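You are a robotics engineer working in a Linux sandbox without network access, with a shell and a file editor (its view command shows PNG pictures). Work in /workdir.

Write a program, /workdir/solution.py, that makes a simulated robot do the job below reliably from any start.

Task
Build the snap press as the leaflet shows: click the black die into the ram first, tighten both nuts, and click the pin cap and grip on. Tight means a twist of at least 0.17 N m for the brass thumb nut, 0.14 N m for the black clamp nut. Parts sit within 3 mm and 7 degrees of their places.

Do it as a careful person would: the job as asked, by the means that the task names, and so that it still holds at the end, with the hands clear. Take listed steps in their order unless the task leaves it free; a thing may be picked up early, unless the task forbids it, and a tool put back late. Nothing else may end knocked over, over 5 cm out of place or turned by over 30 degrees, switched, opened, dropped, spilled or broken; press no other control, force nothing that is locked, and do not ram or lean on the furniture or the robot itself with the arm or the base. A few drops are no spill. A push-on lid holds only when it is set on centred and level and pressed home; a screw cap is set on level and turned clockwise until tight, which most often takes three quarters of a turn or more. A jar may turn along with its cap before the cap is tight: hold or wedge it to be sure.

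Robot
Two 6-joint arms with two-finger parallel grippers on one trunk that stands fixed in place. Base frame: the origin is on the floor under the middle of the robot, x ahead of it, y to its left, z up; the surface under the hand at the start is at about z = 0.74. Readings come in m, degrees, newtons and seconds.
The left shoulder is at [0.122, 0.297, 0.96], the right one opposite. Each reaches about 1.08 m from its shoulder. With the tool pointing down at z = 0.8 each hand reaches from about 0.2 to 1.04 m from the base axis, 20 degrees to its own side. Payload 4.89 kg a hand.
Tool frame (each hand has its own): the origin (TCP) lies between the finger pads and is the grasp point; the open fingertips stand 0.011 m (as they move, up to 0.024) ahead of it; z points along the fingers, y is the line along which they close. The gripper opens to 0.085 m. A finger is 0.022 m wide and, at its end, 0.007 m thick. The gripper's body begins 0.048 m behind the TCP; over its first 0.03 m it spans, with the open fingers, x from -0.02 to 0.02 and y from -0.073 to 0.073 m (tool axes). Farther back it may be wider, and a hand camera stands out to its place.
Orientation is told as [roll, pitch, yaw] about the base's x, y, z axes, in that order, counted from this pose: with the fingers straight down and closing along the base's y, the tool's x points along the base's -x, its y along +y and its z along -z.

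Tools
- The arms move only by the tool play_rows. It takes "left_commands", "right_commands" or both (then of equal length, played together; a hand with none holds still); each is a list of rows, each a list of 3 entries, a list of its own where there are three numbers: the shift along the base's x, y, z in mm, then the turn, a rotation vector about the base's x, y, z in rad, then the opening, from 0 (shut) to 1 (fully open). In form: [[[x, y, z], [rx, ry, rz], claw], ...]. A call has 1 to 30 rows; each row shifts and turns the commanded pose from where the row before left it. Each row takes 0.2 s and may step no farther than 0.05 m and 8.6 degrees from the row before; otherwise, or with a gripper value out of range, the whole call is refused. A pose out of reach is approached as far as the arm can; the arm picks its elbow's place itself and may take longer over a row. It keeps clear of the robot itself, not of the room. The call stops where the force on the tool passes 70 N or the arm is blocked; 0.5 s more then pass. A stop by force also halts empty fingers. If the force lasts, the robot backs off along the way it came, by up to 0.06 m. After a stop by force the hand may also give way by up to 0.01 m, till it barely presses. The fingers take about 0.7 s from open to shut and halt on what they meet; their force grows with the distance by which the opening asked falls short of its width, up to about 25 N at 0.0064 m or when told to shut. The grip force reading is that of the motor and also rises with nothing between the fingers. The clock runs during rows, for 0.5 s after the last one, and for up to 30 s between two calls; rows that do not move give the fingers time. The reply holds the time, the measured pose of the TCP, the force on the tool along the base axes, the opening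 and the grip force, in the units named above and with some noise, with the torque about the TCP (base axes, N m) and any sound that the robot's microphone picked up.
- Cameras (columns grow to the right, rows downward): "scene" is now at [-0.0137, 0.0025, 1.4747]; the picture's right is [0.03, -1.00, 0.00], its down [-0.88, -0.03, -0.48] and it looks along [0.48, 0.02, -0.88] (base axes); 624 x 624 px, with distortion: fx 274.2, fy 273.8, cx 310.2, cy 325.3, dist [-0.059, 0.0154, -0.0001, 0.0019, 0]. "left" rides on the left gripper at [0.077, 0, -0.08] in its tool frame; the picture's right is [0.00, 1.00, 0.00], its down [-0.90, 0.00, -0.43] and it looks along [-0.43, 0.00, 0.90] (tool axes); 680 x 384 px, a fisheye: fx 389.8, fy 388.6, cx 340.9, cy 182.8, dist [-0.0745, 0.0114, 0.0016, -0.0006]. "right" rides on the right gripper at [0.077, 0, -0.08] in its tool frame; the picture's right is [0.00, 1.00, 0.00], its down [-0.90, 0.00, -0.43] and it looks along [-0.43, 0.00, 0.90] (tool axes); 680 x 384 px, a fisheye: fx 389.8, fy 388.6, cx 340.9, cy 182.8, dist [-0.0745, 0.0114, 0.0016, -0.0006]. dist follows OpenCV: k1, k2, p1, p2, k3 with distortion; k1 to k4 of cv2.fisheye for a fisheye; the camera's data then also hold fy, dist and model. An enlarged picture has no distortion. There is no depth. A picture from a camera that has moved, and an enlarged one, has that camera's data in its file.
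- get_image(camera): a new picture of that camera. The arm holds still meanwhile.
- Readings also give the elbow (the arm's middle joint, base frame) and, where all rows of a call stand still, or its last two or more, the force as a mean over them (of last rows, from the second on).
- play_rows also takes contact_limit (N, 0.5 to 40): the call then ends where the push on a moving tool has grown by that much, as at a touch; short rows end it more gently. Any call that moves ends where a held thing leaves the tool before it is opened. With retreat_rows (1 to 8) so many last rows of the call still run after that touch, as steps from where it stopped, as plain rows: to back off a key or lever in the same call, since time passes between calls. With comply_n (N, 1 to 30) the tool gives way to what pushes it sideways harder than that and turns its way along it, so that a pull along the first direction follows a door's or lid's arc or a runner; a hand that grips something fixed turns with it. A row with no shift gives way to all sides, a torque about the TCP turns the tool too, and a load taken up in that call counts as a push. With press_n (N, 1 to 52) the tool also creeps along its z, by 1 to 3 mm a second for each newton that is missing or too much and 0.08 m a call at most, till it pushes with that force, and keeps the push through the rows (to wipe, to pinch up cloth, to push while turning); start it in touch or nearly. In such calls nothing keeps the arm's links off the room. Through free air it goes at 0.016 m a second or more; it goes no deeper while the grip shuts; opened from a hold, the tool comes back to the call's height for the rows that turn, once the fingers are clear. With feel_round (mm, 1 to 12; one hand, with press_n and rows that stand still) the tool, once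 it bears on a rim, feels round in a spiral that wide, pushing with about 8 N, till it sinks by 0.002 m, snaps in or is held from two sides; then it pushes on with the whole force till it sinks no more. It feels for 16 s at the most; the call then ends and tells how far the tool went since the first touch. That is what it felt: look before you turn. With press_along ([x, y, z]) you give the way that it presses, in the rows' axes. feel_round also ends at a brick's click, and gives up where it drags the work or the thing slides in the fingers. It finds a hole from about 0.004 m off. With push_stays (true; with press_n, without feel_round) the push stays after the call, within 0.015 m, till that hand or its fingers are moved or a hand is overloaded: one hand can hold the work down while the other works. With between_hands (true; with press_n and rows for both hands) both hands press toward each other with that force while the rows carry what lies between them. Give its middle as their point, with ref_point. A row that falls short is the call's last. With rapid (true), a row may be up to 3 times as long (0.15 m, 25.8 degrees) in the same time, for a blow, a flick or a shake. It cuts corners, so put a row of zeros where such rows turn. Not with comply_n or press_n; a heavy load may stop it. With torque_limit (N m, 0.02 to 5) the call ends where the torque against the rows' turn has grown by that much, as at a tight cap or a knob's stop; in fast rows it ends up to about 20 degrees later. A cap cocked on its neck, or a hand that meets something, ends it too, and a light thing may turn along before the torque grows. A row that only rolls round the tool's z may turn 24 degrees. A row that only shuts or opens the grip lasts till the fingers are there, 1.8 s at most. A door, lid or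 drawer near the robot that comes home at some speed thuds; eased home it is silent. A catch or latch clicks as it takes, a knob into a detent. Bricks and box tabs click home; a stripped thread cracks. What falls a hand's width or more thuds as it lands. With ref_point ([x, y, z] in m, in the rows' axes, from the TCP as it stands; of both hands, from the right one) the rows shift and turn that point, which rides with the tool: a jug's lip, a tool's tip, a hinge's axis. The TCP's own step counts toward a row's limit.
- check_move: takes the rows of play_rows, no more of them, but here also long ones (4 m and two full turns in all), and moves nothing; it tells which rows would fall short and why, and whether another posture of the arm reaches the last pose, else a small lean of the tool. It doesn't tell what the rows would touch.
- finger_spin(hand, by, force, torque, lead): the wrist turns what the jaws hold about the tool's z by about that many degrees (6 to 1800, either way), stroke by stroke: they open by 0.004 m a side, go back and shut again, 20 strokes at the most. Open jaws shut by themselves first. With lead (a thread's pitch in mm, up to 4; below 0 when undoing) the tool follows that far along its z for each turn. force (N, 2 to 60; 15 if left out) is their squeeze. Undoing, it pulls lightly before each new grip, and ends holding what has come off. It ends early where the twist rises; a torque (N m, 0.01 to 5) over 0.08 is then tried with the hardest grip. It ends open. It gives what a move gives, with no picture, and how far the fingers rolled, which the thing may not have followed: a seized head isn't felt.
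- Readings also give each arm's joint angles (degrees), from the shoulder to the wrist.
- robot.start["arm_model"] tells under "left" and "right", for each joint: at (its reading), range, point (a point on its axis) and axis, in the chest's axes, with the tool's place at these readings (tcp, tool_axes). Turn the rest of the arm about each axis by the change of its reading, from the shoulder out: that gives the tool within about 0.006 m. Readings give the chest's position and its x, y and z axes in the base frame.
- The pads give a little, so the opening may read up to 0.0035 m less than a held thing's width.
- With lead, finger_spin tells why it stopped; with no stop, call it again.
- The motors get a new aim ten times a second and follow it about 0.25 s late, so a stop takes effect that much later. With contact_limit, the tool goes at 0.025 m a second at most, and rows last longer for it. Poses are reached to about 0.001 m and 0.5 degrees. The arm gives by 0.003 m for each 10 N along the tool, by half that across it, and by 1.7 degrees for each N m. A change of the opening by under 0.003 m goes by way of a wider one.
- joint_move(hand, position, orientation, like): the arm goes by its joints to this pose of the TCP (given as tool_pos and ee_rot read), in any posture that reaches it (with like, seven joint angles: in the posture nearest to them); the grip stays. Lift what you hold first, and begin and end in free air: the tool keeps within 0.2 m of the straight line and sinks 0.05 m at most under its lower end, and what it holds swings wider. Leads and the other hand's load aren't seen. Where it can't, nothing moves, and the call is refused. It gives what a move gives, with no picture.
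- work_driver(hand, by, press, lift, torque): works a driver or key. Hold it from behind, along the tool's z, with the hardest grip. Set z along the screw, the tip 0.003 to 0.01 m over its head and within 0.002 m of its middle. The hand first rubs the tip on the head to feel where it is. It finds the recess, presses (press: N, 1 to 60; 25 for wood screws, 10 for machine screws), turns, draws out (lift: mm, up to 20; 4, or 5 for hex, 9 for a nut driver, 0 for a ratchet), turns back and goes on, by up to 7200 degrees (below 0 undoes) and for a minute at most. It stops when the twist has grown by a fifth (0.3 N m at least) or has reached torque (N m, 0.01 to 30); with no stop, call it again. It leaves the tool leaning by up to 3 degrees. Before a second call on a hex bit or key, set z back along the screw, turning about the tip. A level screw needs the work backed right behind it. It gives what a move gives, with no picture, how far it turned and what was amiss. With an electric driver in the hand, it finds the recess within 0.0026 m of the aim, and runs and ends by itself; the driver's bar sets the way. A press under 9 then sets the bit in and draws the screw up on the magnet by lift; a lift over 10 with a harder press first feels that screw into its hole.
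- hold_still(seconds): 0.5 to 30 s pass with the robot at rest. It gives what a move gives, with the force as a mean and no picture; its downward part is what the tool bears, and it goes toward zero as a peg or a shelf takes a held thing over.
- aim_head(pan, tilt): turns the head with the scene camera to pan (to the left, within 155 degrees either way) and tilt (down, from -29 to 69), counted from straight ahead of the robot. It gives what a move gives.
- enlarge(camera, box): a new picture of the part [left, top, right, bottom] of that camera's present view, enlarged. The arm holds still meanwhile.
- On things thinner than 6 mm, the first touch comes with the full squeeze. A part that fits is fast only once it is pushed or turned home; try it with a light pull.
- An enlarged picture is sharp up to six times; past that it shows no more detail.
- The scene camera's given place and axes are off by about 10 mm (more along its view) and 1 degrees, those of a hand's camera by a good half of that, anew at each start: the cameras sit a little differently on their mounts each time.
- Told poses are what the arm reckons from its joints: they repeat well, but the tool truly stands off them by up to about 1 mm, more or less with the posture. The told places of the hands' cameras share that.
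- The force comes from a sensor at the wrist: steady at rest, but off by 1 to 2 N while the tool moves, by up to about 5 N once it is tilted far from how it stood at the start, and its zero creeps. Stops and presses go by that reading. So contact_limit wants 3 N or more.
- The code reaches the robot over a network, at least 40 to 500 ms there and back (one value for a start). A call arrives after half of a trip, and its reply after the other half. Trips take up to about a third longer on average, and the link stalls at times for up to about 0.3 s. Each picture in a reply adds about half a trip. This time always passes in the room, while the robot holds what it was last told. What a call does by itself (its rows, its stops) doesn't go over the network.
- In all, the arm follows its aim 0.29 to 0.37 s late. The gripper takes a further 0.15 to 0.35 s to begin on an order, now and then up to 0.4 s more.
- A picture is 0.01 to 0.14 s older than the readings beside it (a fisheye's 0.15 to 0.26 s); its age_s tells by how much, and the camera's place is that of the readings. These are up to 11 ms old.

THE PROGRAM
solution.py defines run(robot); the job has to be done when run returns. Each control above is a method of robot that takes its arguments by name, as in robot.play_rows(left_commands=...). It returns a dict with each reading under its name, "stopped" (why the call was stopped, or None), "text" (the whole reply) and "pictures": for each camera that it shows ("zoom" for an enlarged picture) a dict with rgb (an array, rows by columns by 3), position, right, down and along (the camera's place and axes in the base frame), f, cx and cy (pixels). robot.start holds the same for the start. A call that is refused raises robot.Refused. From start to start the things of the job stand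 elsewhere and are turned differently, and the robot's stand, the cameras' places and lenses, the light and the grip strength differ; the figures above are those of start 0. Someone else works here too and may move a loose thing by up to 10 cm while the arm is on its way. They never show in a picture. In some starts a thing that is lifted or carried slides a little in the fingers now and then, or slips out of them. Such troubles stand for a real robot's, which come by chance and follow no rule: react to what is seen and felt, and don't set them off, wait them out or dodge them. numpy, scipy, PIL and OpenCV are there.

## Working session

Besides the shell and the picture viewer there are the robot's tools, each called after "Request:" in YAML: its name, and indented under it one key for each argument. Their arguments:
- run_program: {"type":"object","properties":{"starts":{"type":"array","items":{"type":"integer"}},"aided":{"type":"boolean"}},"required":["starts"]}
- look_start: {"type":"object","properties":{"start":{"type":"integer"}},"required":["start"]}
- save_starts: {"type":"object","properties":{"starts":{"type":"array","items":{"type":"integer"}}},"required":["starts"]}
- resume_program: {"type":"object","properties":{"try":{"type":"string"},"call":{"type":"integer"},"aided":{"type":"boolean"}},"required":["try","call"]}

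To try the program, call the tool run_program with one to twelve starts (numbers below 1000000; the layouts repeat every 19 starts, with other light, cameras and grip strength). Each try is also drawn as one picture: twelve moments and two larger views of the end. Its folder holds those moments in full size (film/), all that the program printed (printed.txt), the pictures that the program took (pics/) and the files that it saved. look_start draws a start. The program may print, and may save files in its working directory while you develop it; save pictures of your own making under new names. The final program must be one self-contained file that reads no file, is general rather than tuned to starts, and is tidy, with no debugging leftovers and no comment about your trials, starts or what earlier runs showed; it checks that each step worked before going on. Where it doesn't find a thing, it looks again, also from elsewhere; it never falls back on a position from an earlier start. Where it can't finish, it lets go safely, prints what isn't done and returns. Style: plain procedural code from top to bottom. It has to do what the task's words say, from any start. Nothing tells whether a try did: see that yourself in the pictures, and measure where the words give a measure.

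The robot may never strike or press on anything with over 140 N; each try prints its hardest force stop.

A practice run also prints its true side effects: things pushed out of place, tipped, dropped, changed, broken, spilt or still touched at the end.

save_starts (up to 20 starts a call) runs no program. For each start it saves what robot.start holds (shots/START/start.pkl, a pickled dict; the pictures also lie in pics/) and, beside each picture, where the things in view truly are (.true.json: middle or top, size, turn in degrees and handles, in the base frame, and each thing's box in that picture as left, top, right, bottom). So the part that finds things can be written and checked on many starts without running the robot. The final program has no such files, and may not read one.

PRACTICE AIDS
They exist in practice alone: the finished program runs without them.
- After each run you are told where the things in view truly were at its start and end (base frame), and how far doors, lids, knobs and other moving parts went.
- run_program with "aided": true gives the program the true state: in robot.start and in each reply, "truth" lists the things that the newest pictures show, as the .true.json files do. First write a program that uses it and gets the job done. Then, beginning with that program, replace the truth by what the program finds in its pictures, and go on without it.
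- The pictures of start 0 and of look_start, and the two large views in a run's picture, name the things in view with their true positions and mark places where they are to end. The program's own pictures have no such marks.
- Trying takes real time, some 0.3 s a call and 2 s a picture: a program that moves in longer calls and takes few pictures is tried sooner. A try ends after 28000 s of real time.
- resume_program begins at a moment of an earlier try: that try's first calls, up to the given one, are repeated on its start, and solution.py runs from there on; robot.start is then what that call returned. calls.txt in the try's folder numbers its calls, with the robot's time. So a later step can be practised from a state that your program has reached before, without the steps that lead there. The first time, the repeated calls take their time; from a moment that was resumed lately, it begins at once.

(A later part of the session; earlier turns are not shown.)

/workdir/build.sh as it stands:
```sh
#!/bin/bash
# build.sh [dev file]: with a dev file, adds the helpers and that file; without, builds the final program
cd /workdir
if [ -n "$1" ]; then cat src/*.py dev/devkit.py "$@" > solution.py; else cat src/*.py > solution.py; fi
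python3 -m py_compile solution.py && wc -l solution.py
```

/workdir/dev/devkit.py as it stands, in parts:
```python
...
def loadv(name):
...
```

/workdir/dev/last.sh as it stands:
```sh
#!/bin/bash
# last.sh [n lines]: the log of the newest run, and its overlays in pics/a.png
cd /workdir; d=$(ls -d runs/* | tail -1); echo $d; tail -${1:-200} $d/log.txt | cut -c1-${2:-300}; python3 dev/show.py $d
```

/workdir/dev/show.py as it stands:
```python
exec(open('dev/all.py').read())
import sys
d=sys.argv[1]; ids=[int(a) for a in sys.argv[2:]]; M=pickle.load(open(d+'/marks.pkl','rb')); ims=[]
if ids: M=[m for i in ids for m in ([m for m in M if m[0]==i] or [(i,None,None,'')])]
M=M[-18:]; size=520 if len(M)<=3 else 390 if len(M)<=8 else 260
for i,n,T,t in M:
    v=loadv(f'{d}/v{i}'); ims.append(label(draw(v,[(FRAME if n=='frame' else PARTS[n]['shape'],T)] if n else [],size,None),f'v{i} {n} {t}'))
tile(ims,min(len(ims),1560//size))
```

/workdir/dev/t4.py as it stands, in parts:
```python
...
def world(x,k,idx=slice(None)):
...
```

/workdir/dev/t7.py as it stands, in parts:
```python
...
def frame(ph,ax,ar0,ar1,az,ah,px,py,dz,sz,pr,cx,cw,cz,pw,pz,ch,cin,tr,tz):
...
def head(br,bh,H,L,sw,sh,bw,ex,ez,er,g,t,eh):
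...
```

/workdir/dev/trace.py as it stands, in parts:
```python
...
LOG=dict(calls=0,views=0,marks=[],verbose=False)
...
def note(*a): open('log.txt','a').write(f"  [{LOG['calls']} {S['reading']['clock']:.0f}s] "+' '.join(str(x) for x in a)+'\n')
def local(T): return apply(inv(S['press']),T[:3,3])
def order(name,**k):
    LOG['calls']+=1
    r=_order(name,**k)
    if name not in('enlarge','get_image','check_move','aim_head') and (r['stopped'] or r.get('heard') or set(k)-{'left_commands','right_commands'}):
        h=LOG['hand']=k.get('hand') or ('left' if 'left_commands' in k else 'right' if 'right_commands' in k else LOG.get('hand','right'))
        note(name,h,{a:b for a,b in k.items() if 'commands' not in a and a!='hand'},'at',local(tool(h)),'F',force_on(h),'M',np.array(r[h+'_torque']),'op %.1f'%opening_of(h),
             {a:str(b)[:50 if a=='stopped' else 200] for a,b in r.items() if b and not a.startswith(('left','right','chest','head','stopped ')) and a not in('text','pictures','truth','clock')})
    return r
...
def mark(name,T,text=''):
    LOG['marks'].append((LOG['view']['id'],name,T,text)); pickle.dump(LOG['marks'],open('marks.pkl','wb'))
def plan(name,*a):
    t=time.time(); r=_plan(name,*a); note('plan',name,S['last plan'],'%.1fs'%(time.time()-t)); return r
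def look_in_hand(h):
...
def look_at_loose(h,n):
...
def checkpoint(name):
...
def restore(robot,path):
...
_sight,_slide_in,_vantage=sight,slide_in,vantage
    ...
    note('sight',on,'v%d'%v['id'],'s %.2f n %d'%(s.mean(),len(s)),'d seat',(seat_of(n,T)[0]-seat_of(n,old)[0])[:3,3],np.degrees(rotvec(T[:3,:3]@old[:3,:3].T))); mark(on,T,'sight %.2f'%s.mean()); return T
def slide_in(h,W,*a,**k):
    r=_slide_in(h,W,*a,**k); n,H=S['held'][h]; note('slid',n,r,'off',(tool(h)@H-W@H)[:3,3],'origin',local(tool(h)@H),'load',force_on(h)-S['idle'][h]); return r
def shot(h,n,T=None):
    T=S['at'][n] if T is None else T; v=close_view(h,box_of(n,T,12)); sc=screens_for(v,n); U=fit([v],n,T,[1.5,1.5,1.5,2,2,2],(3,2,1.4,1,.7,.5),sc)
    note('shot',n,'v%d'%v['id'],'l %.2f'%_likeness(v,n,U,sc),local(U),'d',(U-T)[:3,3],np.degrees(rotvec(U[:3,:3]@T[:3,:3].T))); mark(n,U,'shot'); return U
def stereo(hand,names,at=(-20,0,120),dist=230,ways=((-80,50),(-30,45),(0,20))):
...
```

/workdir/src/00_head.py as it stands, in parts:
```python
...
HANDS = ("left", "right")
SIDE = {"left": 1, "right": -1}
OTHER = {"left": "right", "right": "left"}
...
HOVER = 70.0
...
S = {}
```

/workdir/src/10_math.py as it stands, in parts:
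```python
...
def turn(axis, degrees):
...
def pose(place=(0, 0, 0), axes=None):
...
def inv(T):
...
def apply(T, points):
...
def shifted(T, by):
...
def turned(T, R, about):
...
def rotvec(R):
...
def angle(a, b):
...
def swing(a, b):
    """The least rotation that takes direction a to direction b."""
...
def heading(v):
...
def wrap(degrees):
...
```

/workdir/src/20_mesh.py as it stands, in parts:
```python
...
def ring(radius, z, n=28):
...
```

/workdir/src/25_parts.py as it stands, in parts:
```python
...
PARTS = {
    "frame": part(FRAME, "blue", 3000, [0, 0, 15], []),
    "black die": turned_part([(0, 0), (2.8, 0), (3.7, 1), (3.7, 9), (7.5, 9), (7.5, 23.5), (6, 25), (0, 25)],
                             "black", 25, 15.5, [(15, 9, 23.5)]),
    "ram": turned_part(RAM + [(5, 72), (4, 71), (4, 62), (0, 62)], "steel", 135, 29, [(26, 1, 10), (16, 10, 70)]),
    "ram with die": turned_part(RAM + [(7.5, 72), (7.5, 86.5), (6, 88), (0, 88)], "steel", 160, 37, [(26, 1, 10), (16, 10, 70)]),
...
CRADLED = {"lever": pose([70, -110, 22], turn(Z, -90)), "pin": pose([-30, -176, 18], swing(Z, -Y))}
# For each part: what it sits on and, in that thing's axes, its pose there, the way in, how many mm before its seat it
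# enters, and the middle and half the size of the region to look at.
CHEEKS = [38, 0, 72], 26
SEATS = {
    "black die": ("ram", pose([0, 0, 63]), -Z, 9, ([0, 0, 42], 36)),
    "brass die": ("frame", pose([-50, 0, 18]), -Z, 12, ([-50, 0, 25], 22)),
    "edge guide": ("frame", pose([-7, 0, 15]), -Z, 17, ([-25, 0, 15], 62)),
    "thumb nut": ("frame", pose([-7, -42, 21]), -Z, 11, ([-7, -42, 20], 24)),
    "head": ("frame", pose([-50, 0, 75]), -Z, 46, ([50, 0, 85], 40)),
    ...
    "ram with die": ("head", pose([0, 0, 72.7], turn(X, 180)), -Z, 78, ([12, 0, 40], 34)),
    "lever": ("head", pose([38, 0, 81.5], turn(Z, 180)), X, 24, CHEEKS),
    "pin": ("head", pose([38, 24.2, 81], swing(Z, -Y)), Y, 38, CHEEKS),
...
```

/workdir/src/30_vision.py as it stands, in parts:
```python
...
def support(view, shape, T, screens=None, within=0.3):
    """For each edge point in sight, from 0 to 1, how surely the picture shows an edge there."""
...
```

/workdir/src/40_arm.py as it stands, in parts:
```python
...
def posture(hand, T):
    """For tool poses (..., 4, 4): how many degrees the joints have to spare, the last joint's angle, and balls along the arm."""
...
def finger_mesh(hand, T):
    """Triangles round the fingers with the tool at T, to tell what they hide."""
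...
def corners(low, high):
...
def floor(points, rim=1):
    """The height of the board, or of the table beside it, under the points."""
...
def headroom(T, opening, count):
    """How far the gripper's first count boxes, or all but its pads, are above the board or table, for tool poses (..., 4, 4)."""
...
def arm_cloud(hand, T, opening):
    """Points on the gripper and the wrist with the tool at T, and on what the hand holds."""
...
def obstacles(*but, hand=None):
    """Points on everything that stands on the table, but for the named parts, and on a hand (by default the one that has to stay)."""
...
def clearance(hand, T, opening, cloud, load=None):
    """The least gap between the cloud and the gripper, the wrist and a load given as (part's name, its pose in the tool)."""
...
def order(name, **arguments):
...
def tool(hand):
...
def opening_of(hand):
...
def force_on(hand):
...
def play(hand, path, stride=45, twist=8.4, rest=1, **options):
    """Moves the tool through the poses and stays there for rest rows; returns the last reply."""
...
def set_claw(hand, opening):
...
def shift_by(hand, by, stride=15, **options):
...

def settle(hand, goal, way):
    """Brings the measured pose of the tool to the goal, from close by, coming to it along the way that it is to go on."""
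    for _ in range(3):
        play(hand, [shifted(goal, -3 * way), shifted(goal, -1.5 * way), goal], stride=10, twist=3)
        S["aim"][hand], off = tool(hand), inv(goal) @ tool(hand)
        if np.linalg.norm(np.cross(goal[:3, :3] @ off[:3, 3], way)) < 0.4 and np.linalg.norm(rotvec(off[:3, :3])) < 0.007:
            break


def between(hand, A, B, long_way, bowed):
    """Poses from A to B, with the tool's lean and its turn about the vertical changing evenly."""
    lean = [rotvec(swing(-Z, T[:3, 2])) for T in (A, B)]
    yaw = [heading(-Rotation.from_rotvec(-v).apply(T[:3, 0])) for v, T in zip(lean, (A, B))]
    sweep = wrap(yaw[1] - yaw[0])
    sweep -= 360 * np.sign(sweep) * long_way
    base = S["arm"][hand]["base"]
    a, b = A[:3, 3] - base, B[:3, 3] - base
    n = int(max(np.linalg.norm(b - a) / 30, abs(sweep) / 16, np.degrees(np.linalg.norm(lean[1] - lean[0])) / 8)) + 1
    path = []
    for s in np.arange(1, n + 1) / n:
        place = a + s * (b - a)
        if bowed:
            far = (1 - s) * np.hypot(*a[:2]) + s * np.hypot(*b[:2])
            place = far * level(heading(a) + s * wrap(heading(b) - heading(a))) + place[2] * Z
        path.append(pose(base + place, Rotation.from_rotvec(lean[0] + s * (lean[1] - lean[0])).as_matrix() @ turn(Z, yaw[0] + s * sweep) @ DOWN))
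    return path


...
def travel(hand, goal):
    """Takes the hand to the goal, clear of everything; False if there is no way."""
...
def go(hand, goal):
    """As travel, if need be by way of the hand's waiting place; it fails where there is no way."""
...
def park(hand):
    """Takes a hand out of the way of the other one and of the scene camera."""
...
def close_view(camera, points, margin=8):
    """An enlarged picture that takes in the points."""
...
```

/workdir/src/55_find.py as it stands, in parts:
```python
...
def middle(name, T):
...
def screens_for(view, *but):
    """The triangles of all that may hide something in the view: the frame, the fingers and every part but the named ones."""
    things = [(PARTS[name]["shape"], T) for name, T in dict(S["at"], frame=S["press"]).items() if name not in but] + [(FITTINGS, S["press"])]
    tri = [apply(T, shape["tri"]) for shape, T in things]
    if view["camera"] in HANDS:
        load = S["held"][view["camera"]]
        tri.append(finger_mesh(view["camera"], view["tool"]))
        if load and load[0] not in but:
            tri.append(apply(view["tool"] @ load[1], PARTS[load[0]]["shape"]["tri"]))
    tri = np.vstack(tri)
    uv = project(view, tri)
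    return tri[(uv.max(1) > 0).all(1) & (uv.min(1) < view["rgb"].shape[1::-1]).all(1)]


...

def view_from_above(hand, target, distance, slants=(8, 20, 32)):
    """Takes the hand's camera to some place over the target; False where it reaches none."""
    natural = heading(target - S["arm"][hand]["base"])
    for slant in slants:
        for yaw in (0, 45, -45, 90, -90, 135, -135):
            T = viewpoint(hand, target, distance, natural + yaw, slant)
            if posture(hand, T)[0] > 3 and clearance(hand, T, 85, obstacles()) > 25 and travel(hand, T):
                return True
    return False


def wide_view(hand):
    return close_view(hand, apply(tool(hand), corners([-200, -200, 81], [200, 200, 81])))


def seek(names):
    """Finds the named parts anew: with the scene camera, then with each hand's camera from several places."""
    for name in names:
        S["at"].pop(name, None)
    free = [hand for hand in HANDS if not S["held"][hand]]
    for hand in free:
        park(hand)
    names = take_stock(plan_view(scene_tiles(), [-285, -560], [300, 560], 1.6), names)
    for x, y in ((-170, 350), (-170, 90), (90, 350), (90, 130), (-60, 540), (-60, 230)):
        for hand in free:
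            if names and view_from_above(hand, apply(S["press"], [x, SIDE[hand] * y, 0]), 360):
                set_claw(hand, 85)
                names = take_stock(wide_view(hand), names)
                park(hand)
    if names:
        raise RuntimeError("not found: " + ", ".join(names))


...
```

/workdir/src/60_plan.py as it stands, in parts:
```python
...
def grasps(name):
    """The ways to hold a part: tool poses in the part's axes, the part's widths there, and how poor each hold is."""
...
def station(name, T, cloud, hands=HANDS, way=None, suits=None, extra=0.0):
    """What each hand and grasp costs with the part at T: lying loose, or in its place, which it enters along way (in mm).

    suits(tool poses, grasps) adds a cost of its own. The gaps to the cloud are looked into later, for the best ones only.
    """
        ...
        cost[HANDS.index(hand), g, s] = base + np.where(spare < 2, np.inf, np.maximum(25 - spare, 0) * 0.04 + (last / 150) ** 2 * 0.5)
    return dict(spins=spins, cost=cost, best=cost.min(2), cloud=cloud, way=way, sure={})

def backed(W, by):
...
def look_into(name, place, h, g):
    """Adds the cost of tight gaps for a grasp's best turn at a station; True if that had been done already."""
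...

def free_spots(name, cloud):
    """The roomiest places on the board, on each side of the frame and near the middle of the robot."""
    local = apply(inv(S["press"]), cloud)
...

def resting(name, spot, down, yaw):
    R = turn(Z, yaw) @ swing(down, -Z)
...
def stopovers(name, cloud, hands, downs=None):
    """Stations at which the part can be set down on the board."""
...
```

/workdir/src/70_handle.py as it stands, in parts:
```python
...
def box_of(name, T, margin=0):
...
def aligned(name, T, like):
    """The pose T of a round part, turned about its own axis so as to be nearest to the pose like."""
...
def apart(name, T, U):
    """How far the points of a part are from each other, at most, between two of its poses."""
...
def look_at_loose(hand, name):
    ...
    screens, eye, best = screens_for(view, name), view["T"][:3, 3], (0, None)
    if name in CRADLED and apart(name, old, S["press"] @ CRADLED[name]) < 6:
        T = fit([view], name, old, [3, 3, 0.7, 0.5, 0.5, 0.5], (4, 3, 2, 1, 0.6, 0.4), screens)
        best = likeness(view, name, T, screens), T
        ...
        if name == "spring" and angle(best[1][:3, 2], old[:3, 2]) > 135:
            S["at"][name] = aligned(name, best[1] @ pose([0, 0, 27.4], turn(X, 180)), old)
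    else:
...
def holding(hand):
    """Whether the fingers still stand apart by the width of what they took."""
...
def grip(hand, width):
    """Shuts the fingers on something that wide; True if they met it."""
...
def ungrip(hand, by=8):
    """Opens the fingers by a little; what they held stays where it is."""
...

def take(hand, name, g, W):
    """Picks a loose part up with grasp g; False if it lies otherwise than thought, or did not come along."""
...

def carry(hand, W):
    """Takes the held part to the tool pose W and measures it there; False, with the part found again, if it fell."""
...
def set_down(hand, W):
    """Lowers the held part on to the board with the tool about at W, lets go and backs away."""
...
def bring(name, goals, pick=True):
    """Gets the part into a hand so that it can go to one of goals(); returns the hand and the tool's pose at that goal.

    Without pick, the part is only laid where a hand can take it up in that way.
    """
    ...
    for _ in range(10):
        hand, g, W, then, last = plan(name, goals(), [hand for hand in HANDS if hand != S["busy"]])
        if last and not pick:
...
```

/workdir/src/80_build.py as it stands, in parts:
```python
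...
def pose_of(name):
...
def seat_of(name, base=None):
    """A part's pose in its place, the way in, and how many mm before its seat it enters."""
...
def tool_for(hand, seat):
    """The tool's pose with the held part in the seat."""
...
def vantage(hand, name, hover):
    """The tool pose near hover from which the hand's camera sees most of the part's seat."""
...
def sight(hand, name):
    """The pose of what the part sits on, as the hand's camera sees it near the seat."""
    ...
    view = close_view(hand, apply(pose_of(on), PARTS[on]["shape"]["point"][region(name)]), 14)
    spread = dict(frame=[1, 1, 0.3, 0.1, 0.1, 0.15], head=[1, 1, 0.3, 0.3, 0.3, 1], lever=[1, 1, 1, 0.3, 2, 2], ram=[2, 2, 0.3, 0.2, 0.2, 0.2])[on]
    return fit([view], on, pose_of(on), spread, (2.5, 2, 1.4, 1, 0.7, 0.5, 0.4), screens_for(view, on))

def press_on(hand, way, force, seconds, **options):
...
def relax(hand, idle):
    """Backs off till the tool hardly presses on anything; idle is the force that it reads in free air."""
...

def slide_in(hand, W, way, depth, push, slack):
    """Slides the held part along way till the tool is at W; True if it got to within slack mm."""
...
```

View /workdir/pics/a.png

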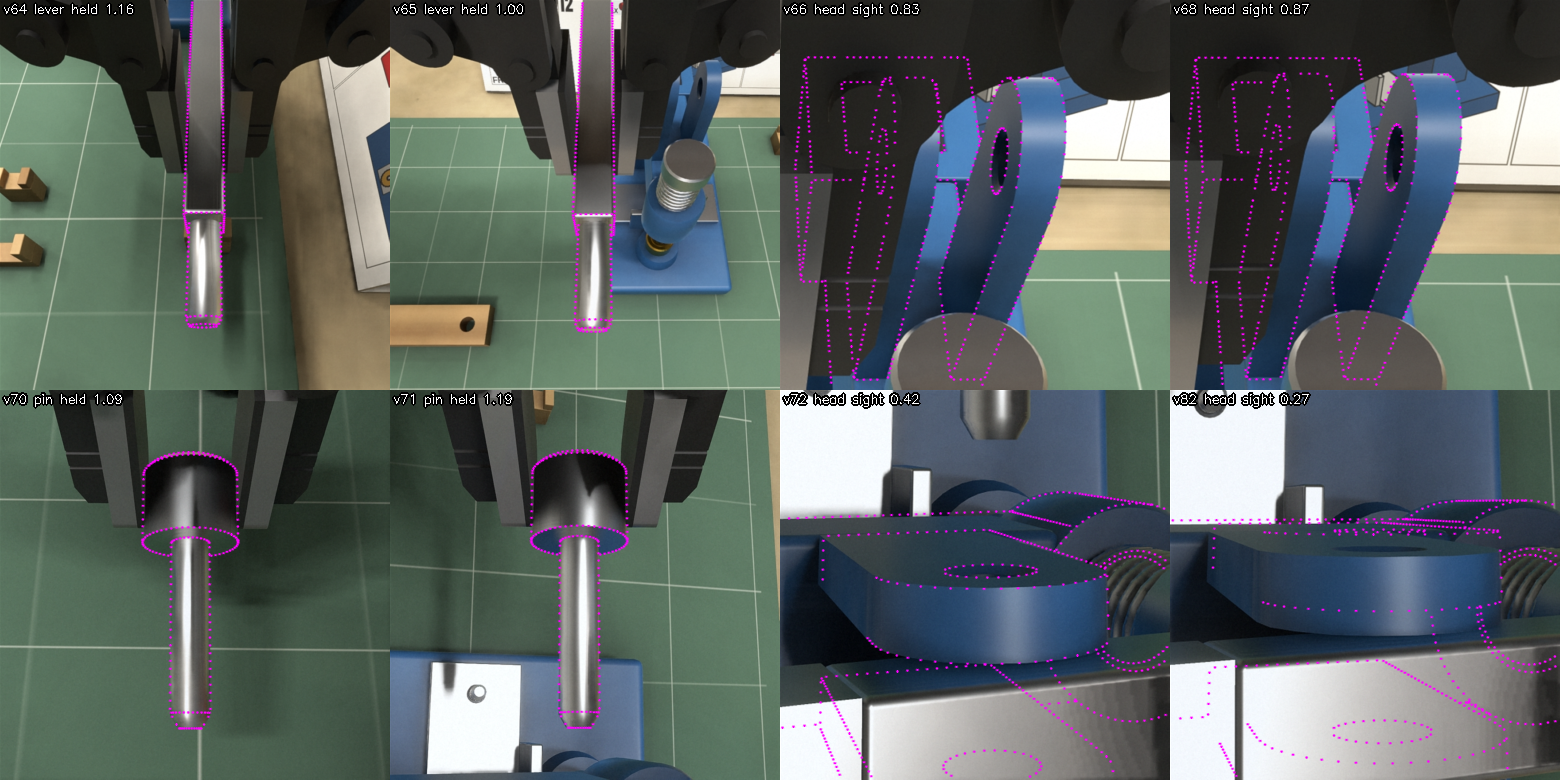

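```bash
cd /workdir && python3 - <<'E'
p='src/40_arm.py'; s=open(p).read()
old=s[s.index('def settle('):s.index('def between(')]
s=s.replace(old,'''def settle(hand, goal, way):
    """Brings the held part to where the tool pose goal puts it, coming to it along the way that it is to go on."""
    name, H = S["held"][hand]
    for _ in range(3):
        play(hand, [shifted(goal, -3 * way), shifted(goal, -1.5 * way), goal], stride=10, twist=3, rest=2)
        S["aim"][hand] = tool(hand)
        if np.linalg.norm(np.cross(box_of(name, tool(hand) @ H) - box_of(name, goal @ H), way), axis=1).max() < 0.5:
            break


''')
open(p,'w').write(s)

p='src/55_find.py'; s=open(p).read()
old=s[s.index('''    if view["camera"] in HANDS:
        load'''):s.index('    tri = np.vstack(tri)')]
s=s.replace(old,'''    for hand, load in S["held"].items():
        T = view["tool"] if hand == view["camera"] else tool(hand)
        tri.append(finger_mesh(hand, T))
        if load and load[0] not in but:
            tri.append(apply(T @ load[1], PARTS[load[0]]["shape"]["tri"]))
''')
old=s[s.index('def view_from_above('):s.index('def wide_view(')]
s=s.replace(old,'''def take_viewpoint(hand, target, distance, yaws, slants):
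    """Takes the hand's camera to the first place that it reaches of those from which it sees the target so; False if there is none."""
    cloud = obstacles(hand=OTHER[hand])
    for T in (viewpoint(hand, target, distance, yaw, slant) for slant in slants for yaw in yaws):
        if posture(hand, T)[0] > 3 and clearance(hand, T, 85, cloud) > 20 and travel(hand, T):
            set_claw(hand, 85)
            return True
    return False


''')
s=s.replace('''            if names and view_from_above(hand, apply(S["press"], [x, SIDE[hand] * y, 0]), 360):
                set_claw(hand, 85)
''','''            target = apply(S["press"], [x, SIDE[hand] * y, 0])
            yaws = heading(target - S["arm"][hand]["base"]) + np.array([0, 45, -45, 90, -90, 135, -135])
            if names and take_viewpoint(hand, target, 360, yaws, (8, 20, 32)):
''')
open(p,'w').write(s)

p='src/70_handle.py'; s=open(p).read()
s=s.replace('''    if name in CRADLED and apart(name, old, S["press"] @ CRADLED[name]) < 6:
''','''    points = apply(old, PARTS[name]["skin"])
    if (points[:, 2] - floor(points, 3)).min() > 4:
''')
open(p,'w').write(s)

p='src/80_build.py'; s=open(p).read()
s=s[:s.index('def slide_in(')]
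s=s.replace('''    return fit([view], on, pose_of(on), spread, (2.5, 2, 1.4, 1, 0.7, 0.5, 0.4), screens_for(view, on))''',
'''    return fit([view], on, pose_of(on), spread, (3, 2.5, 2, 1.4, 1, 0.7, 0.5, 0.4), screens_for(view, on))''')
s=s.replace(''', ram=[2, 2, 0.3, 0.2, 0.2, 0.2])[on]''',''')[on]''')
s+='''def slide_in(hand, seat, way, depth, push=10, slack=1.8, feel=True):
    """Slides the held part along way into its seat, where it meets a stop; True if it got to within slack mm of it."""
    short = lambda: (seat - tool(hand) @ S["held"][hand][1])[:3, 3] @ way
    settle(hand, shifted(tool_for(hand, seat), -(depth + 3) * way), way)
    S["idle"][hand] = force_on(hand)
    for limit in (push, 1.4 * push):
        if short() > slack:
            shift_by(hand, (short() + 0.4 * push) * way, 1.5, rest=0, contact_limit=limit)
    if short() > slack and feel:
        press_on(hand, way, push, 1 + short() / 12, feel_round=3)
    arrived = short() < slack
    relax(hand, S["idle"][hand])
    return arrived


def is_fast(hand, way, load):
    """Pulls lightly at the held part and gives it back; True if that takes a load of so many newtons."""
    start = S["aim"][hand]
    shift_by(hand, -3.5 * way, 0.7, rest=0, contact_limit=4)
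    pulled = (force_on(hand) - S["idle"][hand]) @ way
    play(hand, [S["aim"][hand]], rest=4)
    pulled = max(pulled, (force_on(hand) - S["idle"][hand]) @ way)
    play(hand, [start], stride=0.7, rest=0, contact_limit=3)
    return pulled > load


def click_in(hand, seat, way, depth):
    """Pushes the held part into its seat till it is latched there; True if it then stands a light pull."""
    load = 0.9 if S["held"][hand][0] == "black die" else 2.5
    if not slide_in(hand, seat, way, depth, 10, 3, False):
        return False
    for force in (0, 15, 20):
        if force:
            press_on(hand, way, force, 1.2)
            relax(hand, S["idle"][hand])
        if is_fast(hand, way, load):
            return True
    return False


def probe_in(hand, seat, way, depth):
    """Slides the lever between the cheeks, a little above the ram, and tries farther to either side where it meets one of them."""
    for aside in (0, 0.6, -0.6, 1.2, -1.2, 0.3, -0.3, 1.8, -1.8, 2.4, -2.4):
        W = shifted(tool_for(hand, seat), aside * np.cross(Z, way) + 2 * Z)
        settle(hand, shifted(W, -(depth + 3) * way), way)
        if not shift_by(hand, 9 * way, 1.2, rest=0, contact_limit=4)["stopped"]:
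            if not shift_by(hand, (depth - 6) * way, 2, contact_limit=8)["stopped"]:
                return True
        shift_by(hand, -((tool(hand) - W)[:3, 3] @ way + depth + 3) * way, 4)
    return False


def seat_stations(name, hands=HANDS, suits=None, beside=()):
    """The part's seat as a goal for the planner; beside are points to be kept clear as well."""
    seat, way, depth = seat_of(name)
    seats = [seat] + [seat @ UPENDED] * (name == "spring")
    return [station(name, T, np.vstack([obstacles(name), *beside]), hands, (depth + 15) * way, suits) for T in seats]


def install(name, enter=slide_in, goals=None, start=None):
    """Takes a part to its seat and gets it in with enter; returns the hand, which still holds it.

    start(hand, seat) may choose the tool's pose at the seat once the part is in the hand.
    """
    hand, on = None, SEATS[name][0]
    for _ in range(6):
        if not (hand and S["held"][hand]):
            hand, W = bring(name, goals or (lambda: seat_stations(name)))
        seat, way, depth = seat_of(name)
        if name == "spring" and (W @ S["held"][hand][1])[2, 2] < 0:
            S["held"][hand] = name, S["held"][hand][1] @ UPENDED
        H = S["held"][hand][1]
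        W = start(hand, seat) if start else aligned(name, seat, W @ H) @ inv(H)
        hover = shifted(W, -(depth + 15) * way)
        look = vantage(hand, name, hover)
        if not carry(hand, look) or (on == "ram" and look_at_loose(hand, on) > 5):
            continue
        base = pose_of(on) if on == "ram" else sight(hand, name)
        if on != "frame":
            S["at"][on] = base
        seat, way, depth = seat_of(name, base)
        W = tool_for(hand, seat)
        if not np.allclose(look, hover):
            go(hand, shifted(W, -(depth + 15) * way))
        if enter(hand, seat, way, depth) and holding(hand):
            return hand
        shift_by(hand, -((tool(hand) - W)[:3, 3] @ way + depth + 15) * way, 4)
    raise RuntimeError(f"the {name} does not go into its place")


def withdraw(hand):
    S["busy"] = None if S["busy"] == hand else S["busy"]
    ungrip(hand)
    play(hand, [backed(S["aim"][hand], 12), backed(S["aim"][hand], 45)], stride=15)


def confirm(hand, name):
    """Looks at a part that was let go of, and fails unless it sits in its place."""
    view = close_view(hand, box_of(name, S["at"][name], 10))
    screens, seat = screens_for(view, name), seat_of(name)[0]
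    T = fit([view], name, S["at"][name], [1, 1, 1, 1.2, 1.2, 1.2], (3, 2, 1.4, 1, 0.7, 0.5), screens)
    if support(view, PARTS[name]["shape"], T, screens, 0.5).mean() < 0.35:
        seek([name])
    else:
        S["at"][name] = T
    if np.linalg.norm(middle(name, S["at"][name]) - middle(name, seat)) > 3 or angle(S["at"][name][:3, 2], seat[:3, 2]) > 6:
        raise RuntimeError(f"the {name} does not sit in its place")


# ---------------------------------------------------------------- nuts

def axial(W, G):
    """Only grasps from above the top of a round part, along its axis, will do."""
    return np.where((G[:, 2, 2] < -0.999) & (np.hypot(G[:, 0, 3], G[:, 1, 3]) < 1), 0, np.inf)


def free_sweep(hand, seat):
    """The tool's pose at the start of the longest clockwise stroke that it has room for on a nut, and that stroke in degrees."""
    cloud, W = obstacles(), tool_for(hand, seat)
    poses = [turned(W, turn(Z, heading(seat[:3, 0]) - heading(W[:3, 1]) - a), seat[:3, 3]) for a in range(0, 360, 3)]
    free = [spare > 4 and min(clearance(hand, shifted(T, h * Z), S["width"][hand] + 6, cloud) for h in (0, 8)) > 1.2
            for T, spare in zip(poses, posture(hand, np.array(poses))[0])]
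    runs = np.array([(free * 2 + [False]).index(False, i) - i for i in range(len(free))])
    best = np.argmax(runs + 3 * np.array([T[:3, 0] @ W[:3, 0] for T in poses]))
    return poses[best], 3 * (min(runs[best], 61) - 1)


def run_down(hand, sweep, step, drop):
    """Turns the nut by as many strokes as one call holds, following it down; returns their number, and whether the twist rose."""
    z, wide = S["aim"][hand][:3, 2], S["width"][hand] + 6
    rolls = lambda by, most, claw: [[[0, 0, 0], (z * np.radians(by) / (abs(by) // most + 1)).tolist(), claw / 85]] * int(abs(by) // most + 1)
    stroke = rolls(0, 1, 0) + rolls(sweep, step, 0) + rolls(0, 1, 0) + rolls(0, 1, wide) + rolls(-sweep, 22, wide)
    count, S["claw"][hand] = max(30 // len(stroke), 1), wide
    if order("play_rows", **{hand + "_commands": stroke * count}, torque_limit=0.09)["stopped"]:
        S["aim"][hand] = tool(hand)
        set_claw(hand, wide)
        return count / 2, True
    return count, False


def nip_up(hand, sweep, aim):
    """Turns the nut by one slow stroke, till the twist reaches aim; returns the highest twist that held for two steps."""
    start, twist = S["aim"][hand], lambda reply: reply[hand + "_torque"][2]
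    zero = np.mean([twist(order("hold_still", seconds=0.5)) for _ in range(4)])
    set_claw(hand, 0)
    readings = [0, 0]
    for by in np.arange(3, min(sweep, 60) + 1, 3):
        readings.append(twist(play(hand, [turned(start, turn(Z, -by), start[:3, 3])], rest=0)) - zero)
        if np.mean(readings[-2:]) > aim or (by > 14 and max(readings) < 0.06):
            break
    set_claw(hand, S["width"][hand] + 6)
    return np.convolve(readings, [0.5, 0.5]).max()


def tighten(name, pitch, tight):
    """Sets a nut on its stud and turns it down till it takes a twist safely above tight."""
    enter = lambda hand, seat, way, depth: slide_in(hand, seat, way, depth, 5, depth - 2, False)
    hand = install(name, enter, lambda: seat_stations(name, suits=axial), lambda hand, seat: free_sweep(hand, seat)[0])
    seat, top = seat_of(name)[0], tool(hand)
    sweep = min(free_sweep(hand, seat)[1], 108)
    length, turns, twists = (top @ S["held"][hand][1] - seat)[2, 3], 0, [0]
    while max(twists) < tight + 0.07 and sum(twist > 0.75 * tight for twist in twists) < 3 and turns < length / pitch + 4:
        strokes, risen = (0, True) if twists[-1] > 0.06 else run_down(hand, sweep, 22 if (turns + 1.3) * pitch < length else 7, pitch)
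        turns += strokes * sweep / 360
        play(hand, [shifted(top, -min(turns * pitch, length) * Z)], rest=0)
        if risen:
            twists.append(nip_up(hand, sweep, tight + 0.07))
            turns += 0.05
            play(hand, [shifted(top, -min(turns * pitch, length) * Z)])
    withdraw(hand)
    confirm(hand, name)
    if max(twists) < tight + 0.01:
        raise RuntimeError(f"the {name} takes a twist of only {max(twists):.2f} N m")


# ---------------------------------------------------------------- the steps of the leaflet

def leaning(towards, degrees):
    """A cost for tool poses that do not point about so many degrees off the vertical, towards a direction in the press's axes."""
    aim = S["press"][:3, :3] @ (np.sin(np.radians(degrees)) * towards - np.cos(np.radians(degrees)) * Z)
    return lambda W, G: (angle(W[:, :3, 2], aim) / 20) ** 2


def ram_stands():
    """Whether the ram stands firmly on its flange, where a hand can get at its top."""
    T = S["at"]["ram"]
    return angle(T[:3, 2], Z) < 2.5 and np.ptp(floor(apply(T, ring(4, 0)), 0)) < 1 and np.isfinite(seat_stations("black die", suits=axial)[0]["best"]).any()


def click_die():
    for _ in range(3):
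        if not ram_stands():
            set_down(*bring("ram", lambda: stopovers("ram", obstacles("ram"), HANDS, [-Z])))
    hand = install("black die", click_in)
    withdraw(hand)
    confirm(hand, "black die")
    del S["at"]["black die"]
    S["at"]["ram with die"] = S["at"].pop("ram")


def put_on(name, push=10, slack=1.8, feel=True):
    hand = install(name, lambda *place: slide_in(*place, push, slack, feel))
    withdraw(hand)
    confirm(hand, name)


def line_up_eye():
    """Brings the hole in the lever, which the left hand holds, in line with those in the cheeks, as the right hand's camera sees them."""
    if not take_viewpoint("right", apply(S["at"]["head"], [-10, 0, 78]), 260, (80, 100, 60, 120), (55, 42, 68)):
        raise RuntimeError("the right hand finds no place from which to see the lever")
    for _ in range(4):
        lever = tool("left") @ S["held"]["left"][1]
        view = close_view("right", np.vstack([box_of("lever", lever, 5), apply(S["at"]["head"], corners([-17, -17, 20], [60, 17, 95]))]))
        reaches = 3, 2, 1.4, 1, 0.7, 0.5, 0.4
        S["at"]["head"] = head = fit([view], "head", S["at"]["head"], [1, 0.7, 1, 0.2, 0.5, 0.3], reaches, screens_for(view, "head"))
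        lever = shifted(lever, -apply(inv(head), lever[:3, 3])[1] * head[:3, 1])
        lever = fit([view], "lever", lever, [1.5, 0.2, 1.5, 0.2, 1.5, 0.2], reaches, screens_for(view, "lever"))
        S["held"]["left"] = "lever", inv(tool("left")) @ lever
        seat, across_it = seat_of("lever")[0], head[:3, 1]
        miss, pitch = (seat - lever)[:3, 3], rotvec(seat[:3, :3] @ lever[:3, :3].T) @ across_it
        miss -= (miss @ across_it) * across_it
        if np.linalg.norm(miss) < 0.7:
            return
        goal = turned(S["aim"]["left"], turn(across_it, np.degrees(pitch)), lever[:3, 3])
        play("left", [goal, shifted(goal, miss)], stride=1, twist=1, rest=2)
    if np.linalg.norm(miss) > 1.5:
        raise RuntimeError("the lever's hole does not come in line with the cheeks")


def hinge_lever():
    """The left hand holds the lever while the right one pushes the pin through; then the right one backs the pin for the cap."""
    pin_goals = lambda: seat_stations("pin", ["right"], leaning(Y, 40))
    W = bring("pin", pin_goals, pick=False)[1]
    room = [arm_cloud("right", shifted(W, -back * S["press"][:3, 1]), 45) for back in (0, 50)]
    bring("cap", lambda: seat_stations("cap", ["left"], leaning(-Y, 40), room[:1]), pick=False)
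    S["busy"] = install("lever", probe_in, lambda: seat_stations("lever", ["left"], leaning(X, 20), room))
    line_up_eye()
    install("pin", lambda *place: slide_in(*place, 7), pin_goals)
    withdraw("left")
    S["busy"] = "right"


def click_cap():
    install("cap", click_in, lambda: seat_stations("cap", ["left"], leaning(-Y, 40)))
    for hand in HANDS:
        withdraw(hand)
    confirm("left", "cap")
    confirm("right", "pin")


def click_grip():
    hand = install("grip", click_in)
    withdraw(hand)
    confirm(hand, "grip")
'''
s=s.replace('''def run_down(hand, sweep, step, drop):
    """Turns the nut by as many strokes as one call holds, following it down; returns their number, and whether the twist rose."""''','''def run_down(hand, sweep, step):
    """Turns the nut by as many strokes as one call holds; returns their number, and whether the twist rose."""''').replace("else 7, pitch)","else 7)")
open(p,'w').write(s)
p='src/25_parts.py'; s=open(p).read()
s=s.replace('CHEEKS = [38','UPENDED = pose([0, 0, 27.4], turn(X, 180))\nCHEEKS = [38')
s=s.replace("# For each part: what it sits on","UPENDED = pose([0, 0, 27.4], turn(X, 180))\n# For each part: what it sits on").replace("enters, and the middle and half the size of the region to look at.\nUPENDED = pose([0, 0, 27.4], turn(X, 180))\n","enters, and the middle and half the size of the region to look at.\n")
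open(p,'w').write(s)
p='src/70_handle.py'; s=open(p).read()
s=s.replace("best[1] @ pose([0, 0, 27.4], turn(X, 180))","best[1] @ UPENDED")
open(p,'w').write(s)

p='dev/trace.py'; s=open(p).read()
old=s[s.index('def slide_in(h,W'):s.index('def shot(')]
s=s.replace(old,'''def slide_in(h,seat,*a,**k):
    r=_slide_in(h,seat,*a,**k); n,H=S['held'][h]; note('slid',n,r,'off',(tool(h)@H-seat)[:3,3],'origin',local(tool(h)@H),'load',force_on(h)-S['idle'][h]); return r
install.__defaults__=(slide_in,None,None)
_is_fast,_confirm,_nip_up,_line_up_eye,_fit=is_fast,confirm,nip_up,line_up_eye,fit
def is_fast(h,way,load):
    r=_is_fast(h,way,load); note('fast',r); return r
def confirm(h,n):
    seat=seat_of(n)[0]; old=S['at'][n]; k=LOG['views']+1
    try: _confirm(h,n)
    finally:
        v=loadv('v%d'%k); T=S['at'].get(n,old); s=support(v,PARTS[n]['shape'],T,screens_for(v,n),0.5); LOG['view']=v
        note('confirm',n,'v%d'%k,'s %.2f n %d'%(s.mean(),len(s)),local(T),'off seat',middle(n,T)-middle(n,seat),'tilt %.1f'%angle(T[:3,2],seat[:3,2]),'yaw %.1f'%wrap(heading(T[:3,0])-heading(seat[:3,0]))); mark(n,T,'confirm')
def nip_up(h,*a):
    LOG['quiet']=True; r=_nip_up(h,*a); LOG['quiet']=False; note('nip',a,'%.3f'%r,'origin',local(tool(h)@S['held'][h][1])); return r
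def fit(views,n,T,*a,**k):
    U=_fit(views,n,T,*a,**k)
    if LOG.get('fits'): note('  fit',n,'v%d'%views[0]['id'],local(U),'d',(U-T)[:3,3],np.degrees(rotvec(U[:3,:3]@T[:3,:3].T))); mark(n,U,'fit')
    return U
def line_up_eye():
    LOG['fits']=True
    try: _line_up_eye()
    finally: LOG['fits']=False
''')
s=s.replace("if name not in('enlarge','get_image','check_move','aim_head') and (r['stopped'] or r.get('heard') or set(k)-{'left_commands','right_commands'}):",
"if name=='check_move' and 'fall short' in r['text']: note('check_move',r['text'][-230:].replace('\\n',' '))\n    if name not in('enlarge','get_image','check_move','aim_head') and (r['stopped'] or r.get('heard') or (set(k)-{'left_commands','right_commands','torque_limit','seconds'} and k.get('contact_limit')!=7)):")
open(p,'w').write(s)
E
cat > dev/m2.py <<'E'
def run(robot):
    restore(robot,'/workdir/runs/019_start12/cap staged.state')
    hinge_lever(); checkpoint('pin in')
    click_cap(); checkpoint('cap on')
    park('left'); set_claw('right',85); stereo('right',['head','lever','pin']); checkpoint('hinged')
    click_grip(); checkpoint('grip on'); park('right'); set_claw('left',85); stereo('left',['lever','grip','cap'],at=(-100,0,150),dist=300)
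E
./build.sh dev/trace.py dev/m2.py
```

```text
1958 solution.py
```

Request:
resume_program:
  try: "019_start12"
  call: 251

```text
start 12: the program crashed; ended at 586 s after 59 calls; force stops 0; side effects: sp pin is still touched; picture: runs/021_start12/film.png
truly, at the start (base frame, m): brass die middle [0.528, 0.069, 0.761], turned -43.0 degrees; edge guide middle [0.336, -0.008, 0.76], turned 119.0 degrees; press head middle [0.555, 0.212, 0.796], turned 124.0 degrees; return spring middle [0.509, 0.376, 0.763], turned 155.0 degrees; ram middle [0.616, 0.373, 0.785], turned 135.0 degrees; press lever middle [0.607, -0.232, 0.771], turned 0.0 degrees; pivot pin middle [0.507, -0.253, 0.767], turned -103.0 degrees; brass thumb nut middle [0.634, -0.359, 0.757], turned -168.0 degrees; black clamp nut middle [0.45, -0.289, 0.757], turned -152.0 degrees; black die middle [0.587, 0.309, 0.761], turned 136.0 degrees; lever grip middle [0.488, -0.414, 0.779], turned 157.0 degrees; pin cap middle [0.429, -0.428, 0.757], turned -21.0 degrees; press frame middle [0.537, -0.05, 0.809], turned -90.0 degrees; snap press leaflet middle [0.782, -0.08, 0.873], turned -91.0 degrees; snap press kit board middle [0.507, -0.05, 0.755], turned -90.0 degrees
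truly, at the end (base frame, m): brass die middle [0.488, -0.049, 0.779], turned -46.0 degrees; edge guide middle [0.528, -0.049, 0.779], turned -90.0 degrees; press head middle [0.538, -0.049, 0.87], turned -90.0 degrees; return spring middle [0.487, -0.049, 0.871], turned 114.0 degrees; ram middle [0.487, -0.049, 0.859], turned 61.0 degrees; press lever middle [0.452, -0.051, 0.902], turned -89.0 degrees; pivot pin middle [0.524, -0.052, 0.905], turned -158.0 degrees; brass thumb nut middle [0.634, -0.359, 0.757], turned -168.0 degrees; black clamp nut middle [0.45, -0.289, 0.757], turned -152.0 degrees; black die middle [0.488, -0.049, 0.82], turned 70.0 degrees; lever grip middle [0.488, -0.414, 0.779], turned 157.0 degrees; pin cap middle [0.429, -0.428, 0.757], turned -21.0 degrees; press frame middle [0.537, -0.05, 0.809], turned -90.0 degrees; snap press kit board middle [0.507, -0.05, 0.755], turned -90.0 degrees; snap press leaflet middle [0.782, -0.08, 0.873], turned -91.0 degrees
== pin in call 308 t 580
Traceback (most recent call last):
  File "solution.py", line 1956, in run
    click_cap(); checkpoint('cap on')
    ~~~~~~~~~^^
  File "solution.py", line 1822, in click_cap
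    install("cap", click_in, lambda: seat_stations("cap", ["left"], leaning(-Y, 40)))
    ~~~~~~~^^^^^^^^^^^^^^^^^^^^^^^^^^^^^^^^^^^^^^^^^^^^^^^^^^^^^^^^^^^^^^^^^^^^^^^^^^
  File "solution.py", line 1646, in install
    hand, W = bring(name, goals or (lambda: seat_stations(name)))
              ~~~~~^^^^^^^^^^^^^^^^^^^^^^^^^^^^^^^^^^^^^^^^^^^^^^
  File "solution.py", line 1510, in bring
    if take(hand, name, g, W):
       ~~~~^^^^^^^^^^^^^^^^^^
  File "solution.py", line 1448, in take
    go(hand, backed(W, HOVER))
    ~~^^^^^^^^^^^^^^^^^^^^^^^^
  File "solution.py", line 783, in go
    raise RuntimeError(f"the {hand} hand finds no clear way")
RuntimeError: the left hand finds no clear way
```

```bash
cd /workdir && dev/last.sh 200 260
```

```text
runs/021_start12
  [251 473s] plan pin (np.float64(3.05278246158264), np.int64(0), [('right', 5), ('right', 15)]) 0.4s
  [251 473s] plan cap (np.float64(4.617926370455447), np.int64(0), [('left', 45), ('left', 45)]) 0.2s
  [251 473s] plan lever (np.float64(3.770552493590717), np.int64(0), [('left', 0), ('left', 1)]) 3.5s
  [257 492s] loose lever v63 l 1.20 moved 1.1 [ 0.6  -0.12 -0.56] at [  70.65 -110.12   21.18] tilt 0.2
  [262 499s] in hand lever v64 l 1.15 mid [-32.    -0.05  25.72] d [-0.77 -0.05  0.18] [-0.01 -0.81  0.02] op 12.0 Fz -1.8 tool [ 0.15 -0.56 -0.1 ]
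  [262 499s] vantage lever [69.99 45.02 34.9 ] tool z [-0. -0. -1.] x [-1. -0.  0.]
  [265 507s] in hand lever v65 l 0.99 mid [-31.98  -0.42  25.84] d [ 0.02 -0.37  0.12] [-0.08  0.36  0.35] op 12.0 Fz -2.1 tool [-0.   -0.09 -0.02]
  [266 507s] sight head v66 s 0.83 n 44 d seat [-0.18 -0.5  -0.01] [ 0.05 -0.03  0.16]
  [272 517s] play_rows left {'contact_limit': 4} at [-133.96    0.11  181.6 ] F [-0.9 -0.9  0.1] M [ 0.08 -0.15 -0.02] op 12.0 {'stopped': 'stopped in row 6 (left hand): the force on the too'}
  [277 525s] play_rows left {'contact_limit': 4} at [-133.96    0.71  181.8 ] F [-0.7 -0.8 -2. ] M [0.11 0.04 0.01] op 12.0 {'stopped': 'stopped in row 7 (left hand): the force on the too'}
  [282 534s] play_rows left {'contact_limit': 4} at [-128.86   -0.78  181.3 ] F [-0.4 -0.5 -1.5] M [ 0.05 -0.01  0.01] op 12.0 {}
  [283 537s] play_rows left {'contact_limit': 8} at [-111.06   -0.93  182.3 ] F [-0.3 -0.7 -1.9] M [0.09 0.01 0.  ] op 12.0 {}
  [287 543s]   fit head v67 [-49.71  -0.22  73.56] d [ 0.67 -0.27 -0.13] [-0.04 -0.24 -0.  ]
  [287 543s]   fit lever v67 [-14.15   0.09 154.88] d [-0.19 -0.02 -2.79] [ 0.01  1.74 -0.02]
  [289 546s]   fit head v68 [-49.62  -0.26  73.54] d [ 0.09 -0.04 -0.02] [-0.04 -0.08 -0.06]
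  [289 546s]   fit lever v68 [-13.33   0.09 154.95] d [ 0.   -0.    0.01] [ 0.    0.11 -0.01]
  [291 548s]   fit head v69 [-49.63  -0.33  73.57] d [-0.01 -0.07  0.02] [-0.03 -0.   -0.05]
  [291 548s]   fit lever v69 [-13.25   0.03 155.7 ] d [-0.02  0.    0.15] [ 0.   -0.02 -0.01]
  [291 548s] plan pin (np.float64(3.055248901783446), np.int64(0), [('right', 5), ('right', 15)]) 0.4s
  [294 554s] loose pin v70 l 0.98 moved 1.5 [-0.73 -1.03  0.01] at [ -36.17 -297.71    3.49] tilt 80.3
  [299 561s] in hand pin v71 l 1.02 mid [12.82  0.13 21.96] d [0.18 0.13 0.16] [-0.07  0.39  0.28] op 19.6 Fz -1.4 tool [ 0.05  0.45 -0.01]
  [299 561s] vantage pin [0. 0. 0.] tool z [-0.    0.25 -0.97] x [-0.01  0.97  0.25]
  [302 567s] in hand pin v72 l 1.00 mid [12.95  0.04 21.87] d [ 0.13 -0.09 -0.08] [-0.09  0.14  0.34] op 19.6 Fz -1.7 tool [ 0.71 -0.39 -0.19]
  [303 567s] sight head v73 s 0.79 n 155 d seat [-0.67  0.84  0.08] [ 0.17 -0.07 -0.19]
  [305 576s] play_rows right {'contact_limit': 7} at [-13.58 -31.78 173.6 ] F [-0.3 -1.7 -0.9] M [-0.02 -0.07  0.01] op 19.6 {'stopped': 'stopped in row 30 (right hand): the force on the t'}
  [305 576s] slid pin True off [ 0.3  -0.39 -0.05] origin [-13.81  24.67 155.31] load [-0.64 -1.41 -0.18]
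== pin in call 308 t 580
  [308 580s] plan cap (np.float64(4.60915781195325), np.int64(0), [('left', 45), ('left', 45)]) 0.2s
```

```bash
cd /workdir && python3 - <<'E'
p='src/60_plan.py'; s=open(p).read()
s=s.replace('''    return dict(spins=spins, cost=cost, best=cost.min(2), cloud=cloud, way=way, sure={})''','''    aside = apply(inv(S["press"]), middle(name, T))[1]
    return dict(spins=spins, cost=cost, best=cost.min(2), cloud=cloud, way=way, sure={}, across=np.where([[aside < 85], [aside > -85]], np.inf, 0))''')
old=s[s.index('def free_spots('):s.index('def resting(')]
new=old.replace('''    """The roomiest places on the board, on each side of the frame and near the middle of the robot."""''','''    """The roomiest places on the board, two on each side of the frame, not far from the middle of the robot."""''')
new=new.replace('''    for _ in range(4):
        chosen.append(world[worth.argmax()])
''','''    for side in (1, -1, 1, -1):
        chosen.append(world[np.where(side * spots[:, 1] > 90, worth, -np.inf).argmax()])
''')
s=s.replace(old,new)
old=s[s.index('def plan('):]
new='''def plan(name, goals, hands, own_side=False):
    """The first leg of the best way to take a part to one of the goal stations, with up to two stopovers.

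    With own_side, the last leg begins on its hand's side of the frame.
    Returns the hand, the grasp's number, the tool's poses at both ends and whether the leg ends at a goal.
    """
    cloud, poor = obstacles(name), grasps(name)[2]
    start, stops = station(name, S["at"][name], cloud, hands), None
    for (h, g) in S["shunned"].get(name, []):
        start["cost"][h, g], start["best"][h, g] = np.inf, np.inf
    leaving = lambda place, layers, k: place["best"] + poor + layers[k] + (place["across"] if own_side and k == 0 else 0)
    for _ in range(6000):
        arrivals = [np.array([goal["best"] for goal in goals])]
        layers = [arrivals[0].min(0)]
        for k in range(2 * bool(stops)):
            arrivals.append(np.array([stop["best"] + leaving(stop, layers, k).min() + 2.5 for stop in stops]))
            layers.append(arrivals[-1].min(0))
        total = np.array([leaving(start, layers, k) for k in range(len(layers))])
        depth, h, g = np.unravel_index(total.argmin(), total.shape)
        if stops is None and total.min() > 7:
            stops = stopovers(name, cloud, hands)
            continue
        if not np.isfinite(total.min()):
            break
        legs = [(start, h, g)]
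        for k in range(depth, -1, -1):
            place = (stops if k else goals)[arrivals[k][:, h, g].argmin()]
            legs.append((place, h, g))
            if k:
                h, g = np.unravel_index(leaving(place, layers, k - 1).argmin(), place["best"].shape)
                legs.append((place, h, g))
        if all([look_into(name, *leg) for leg in legs]):
            ends = [place["sure"][h, g, place["cost"][h, g].argmin()] for place, h, g in legs[:2]]
            S["last plan"] = round(total.min(), 1).item(), [(HANDS[h], round(angle(p["sure"][h, g, p["cost"][h, g].argmin()][:3, 2], -Z))) for p, h, g in legs]
            return HANDS[legs[0][1]], legs[0][2], ends[0], ends[1], depth == 0
    raise RuntimeError(f"no hand can take the {name} to its place")
'''
s=s.replace(old,new); open(p,'w').write(s)

p='src/70_handle.py'; s=open(p).read()
s=s.replace('''plan(name, goals(), [hand for hand in HANDS if hand != S["busy"]])''','''plan(name, goals(), [hand for hand in HANDS if hand != S["busy"]], bool(S["busy"]) or not pick)''')
s=s.replace('''    Without pick, the part is only laid where a hand can take it up in that way.''','''    Without pick, the part is only laid where a hand can take it up in that way while the other one is busy at the frame.''')
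old=s[s.index('def take('):s.index('def carry(')]
new='''def seize(hand, name, g, W):
    """Shuts the fingers on a part with grasp g, the tool about at W; False if it lies otherwise than thought, or is not met."""
    G, width = grasps(name)[0][g], grasps(name)[1][g]
    park(OTHER[hand])
    S["claw"][hand] = width + 14
    go(hand, backed(W, HOVER))
    if look_at_loose(hand, name) > 4 + 0.04 * PARTS[name]["size"]:
        return False
    T = aligned(name, S["at"][name], W @ inv(G))
    W = shifted(T @ G, max(1.2 - headroom(T @ G, width, 2), 0) * Z)
    play(hand, [backed(W, 24)], stride=30)
    if play(hand, [W], stride=5, contact_limit=7)["stopped"] or not grip(hand, width):
        back_off(hand, name)
        return False
    del S["at"][name]
    H = inv(tool(hand)) @ T
    H = turned(H, swing(H[:3, :3] @ G[:3, 1], Y), np.zeros(3))
    S["held"][hand] = name, shifted(H, -apply(H, G[:3, 3])[1] * Y)
    return True


def back_off(hand, name):
    """Opens the fingers after a grasp that failed, and looks where the part is now."""
    set_claw(hand, max(S["claw"][hand], opening_of(hand) + 14))
    S["width"][hand] = 0
    play(hand, [backed(S["aim"][hand], HOVER)], stride=25)
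    look_at_loose(hand, name)


def take(hand, name, g, W):
    """Picks a loose part up; False if it did not come along."""
    if not seize(hand, name, g, W):
        return False
    W, T = S["aim"][hand], tool(hand) @ S["held"][hand][1]
    play(hand, [shifted(W, h * Z) for h in (2, 5, 12, 45)], stride=15)
    if not look_in_hand(hand):
        S["at"][name] = T
        back_off(hand, name)
    return bool(S["held"][hand])


'''
s=s.replace(old,new); open(p,'w').write(s)

p='src/25_parts.py'; s=open(p).read()
s=s.replace('pose([38, 0, 81.5], turn(Z, 180))','pose([38, 0, 85], turn(Z, 180))'); open(p,'w').write(s)
p='src/80_build.py'; s=open(p).read()
s=s.replace("aside * np.cross(Z, way) + 2 * Z)","aside * np.cross(Z, way))")
s=s.replace('''seat, across_it = seat_of("lever")[0], head[:3, 1]''','''seat, across_it = shifted(seat_of("lever")[0], -3.6 * Z), head[:3, 1]''')
open(p,'w').write(s)
E
./build.sh dev/trace.py dev/m2.py
```

```text
1975 solution.py
```

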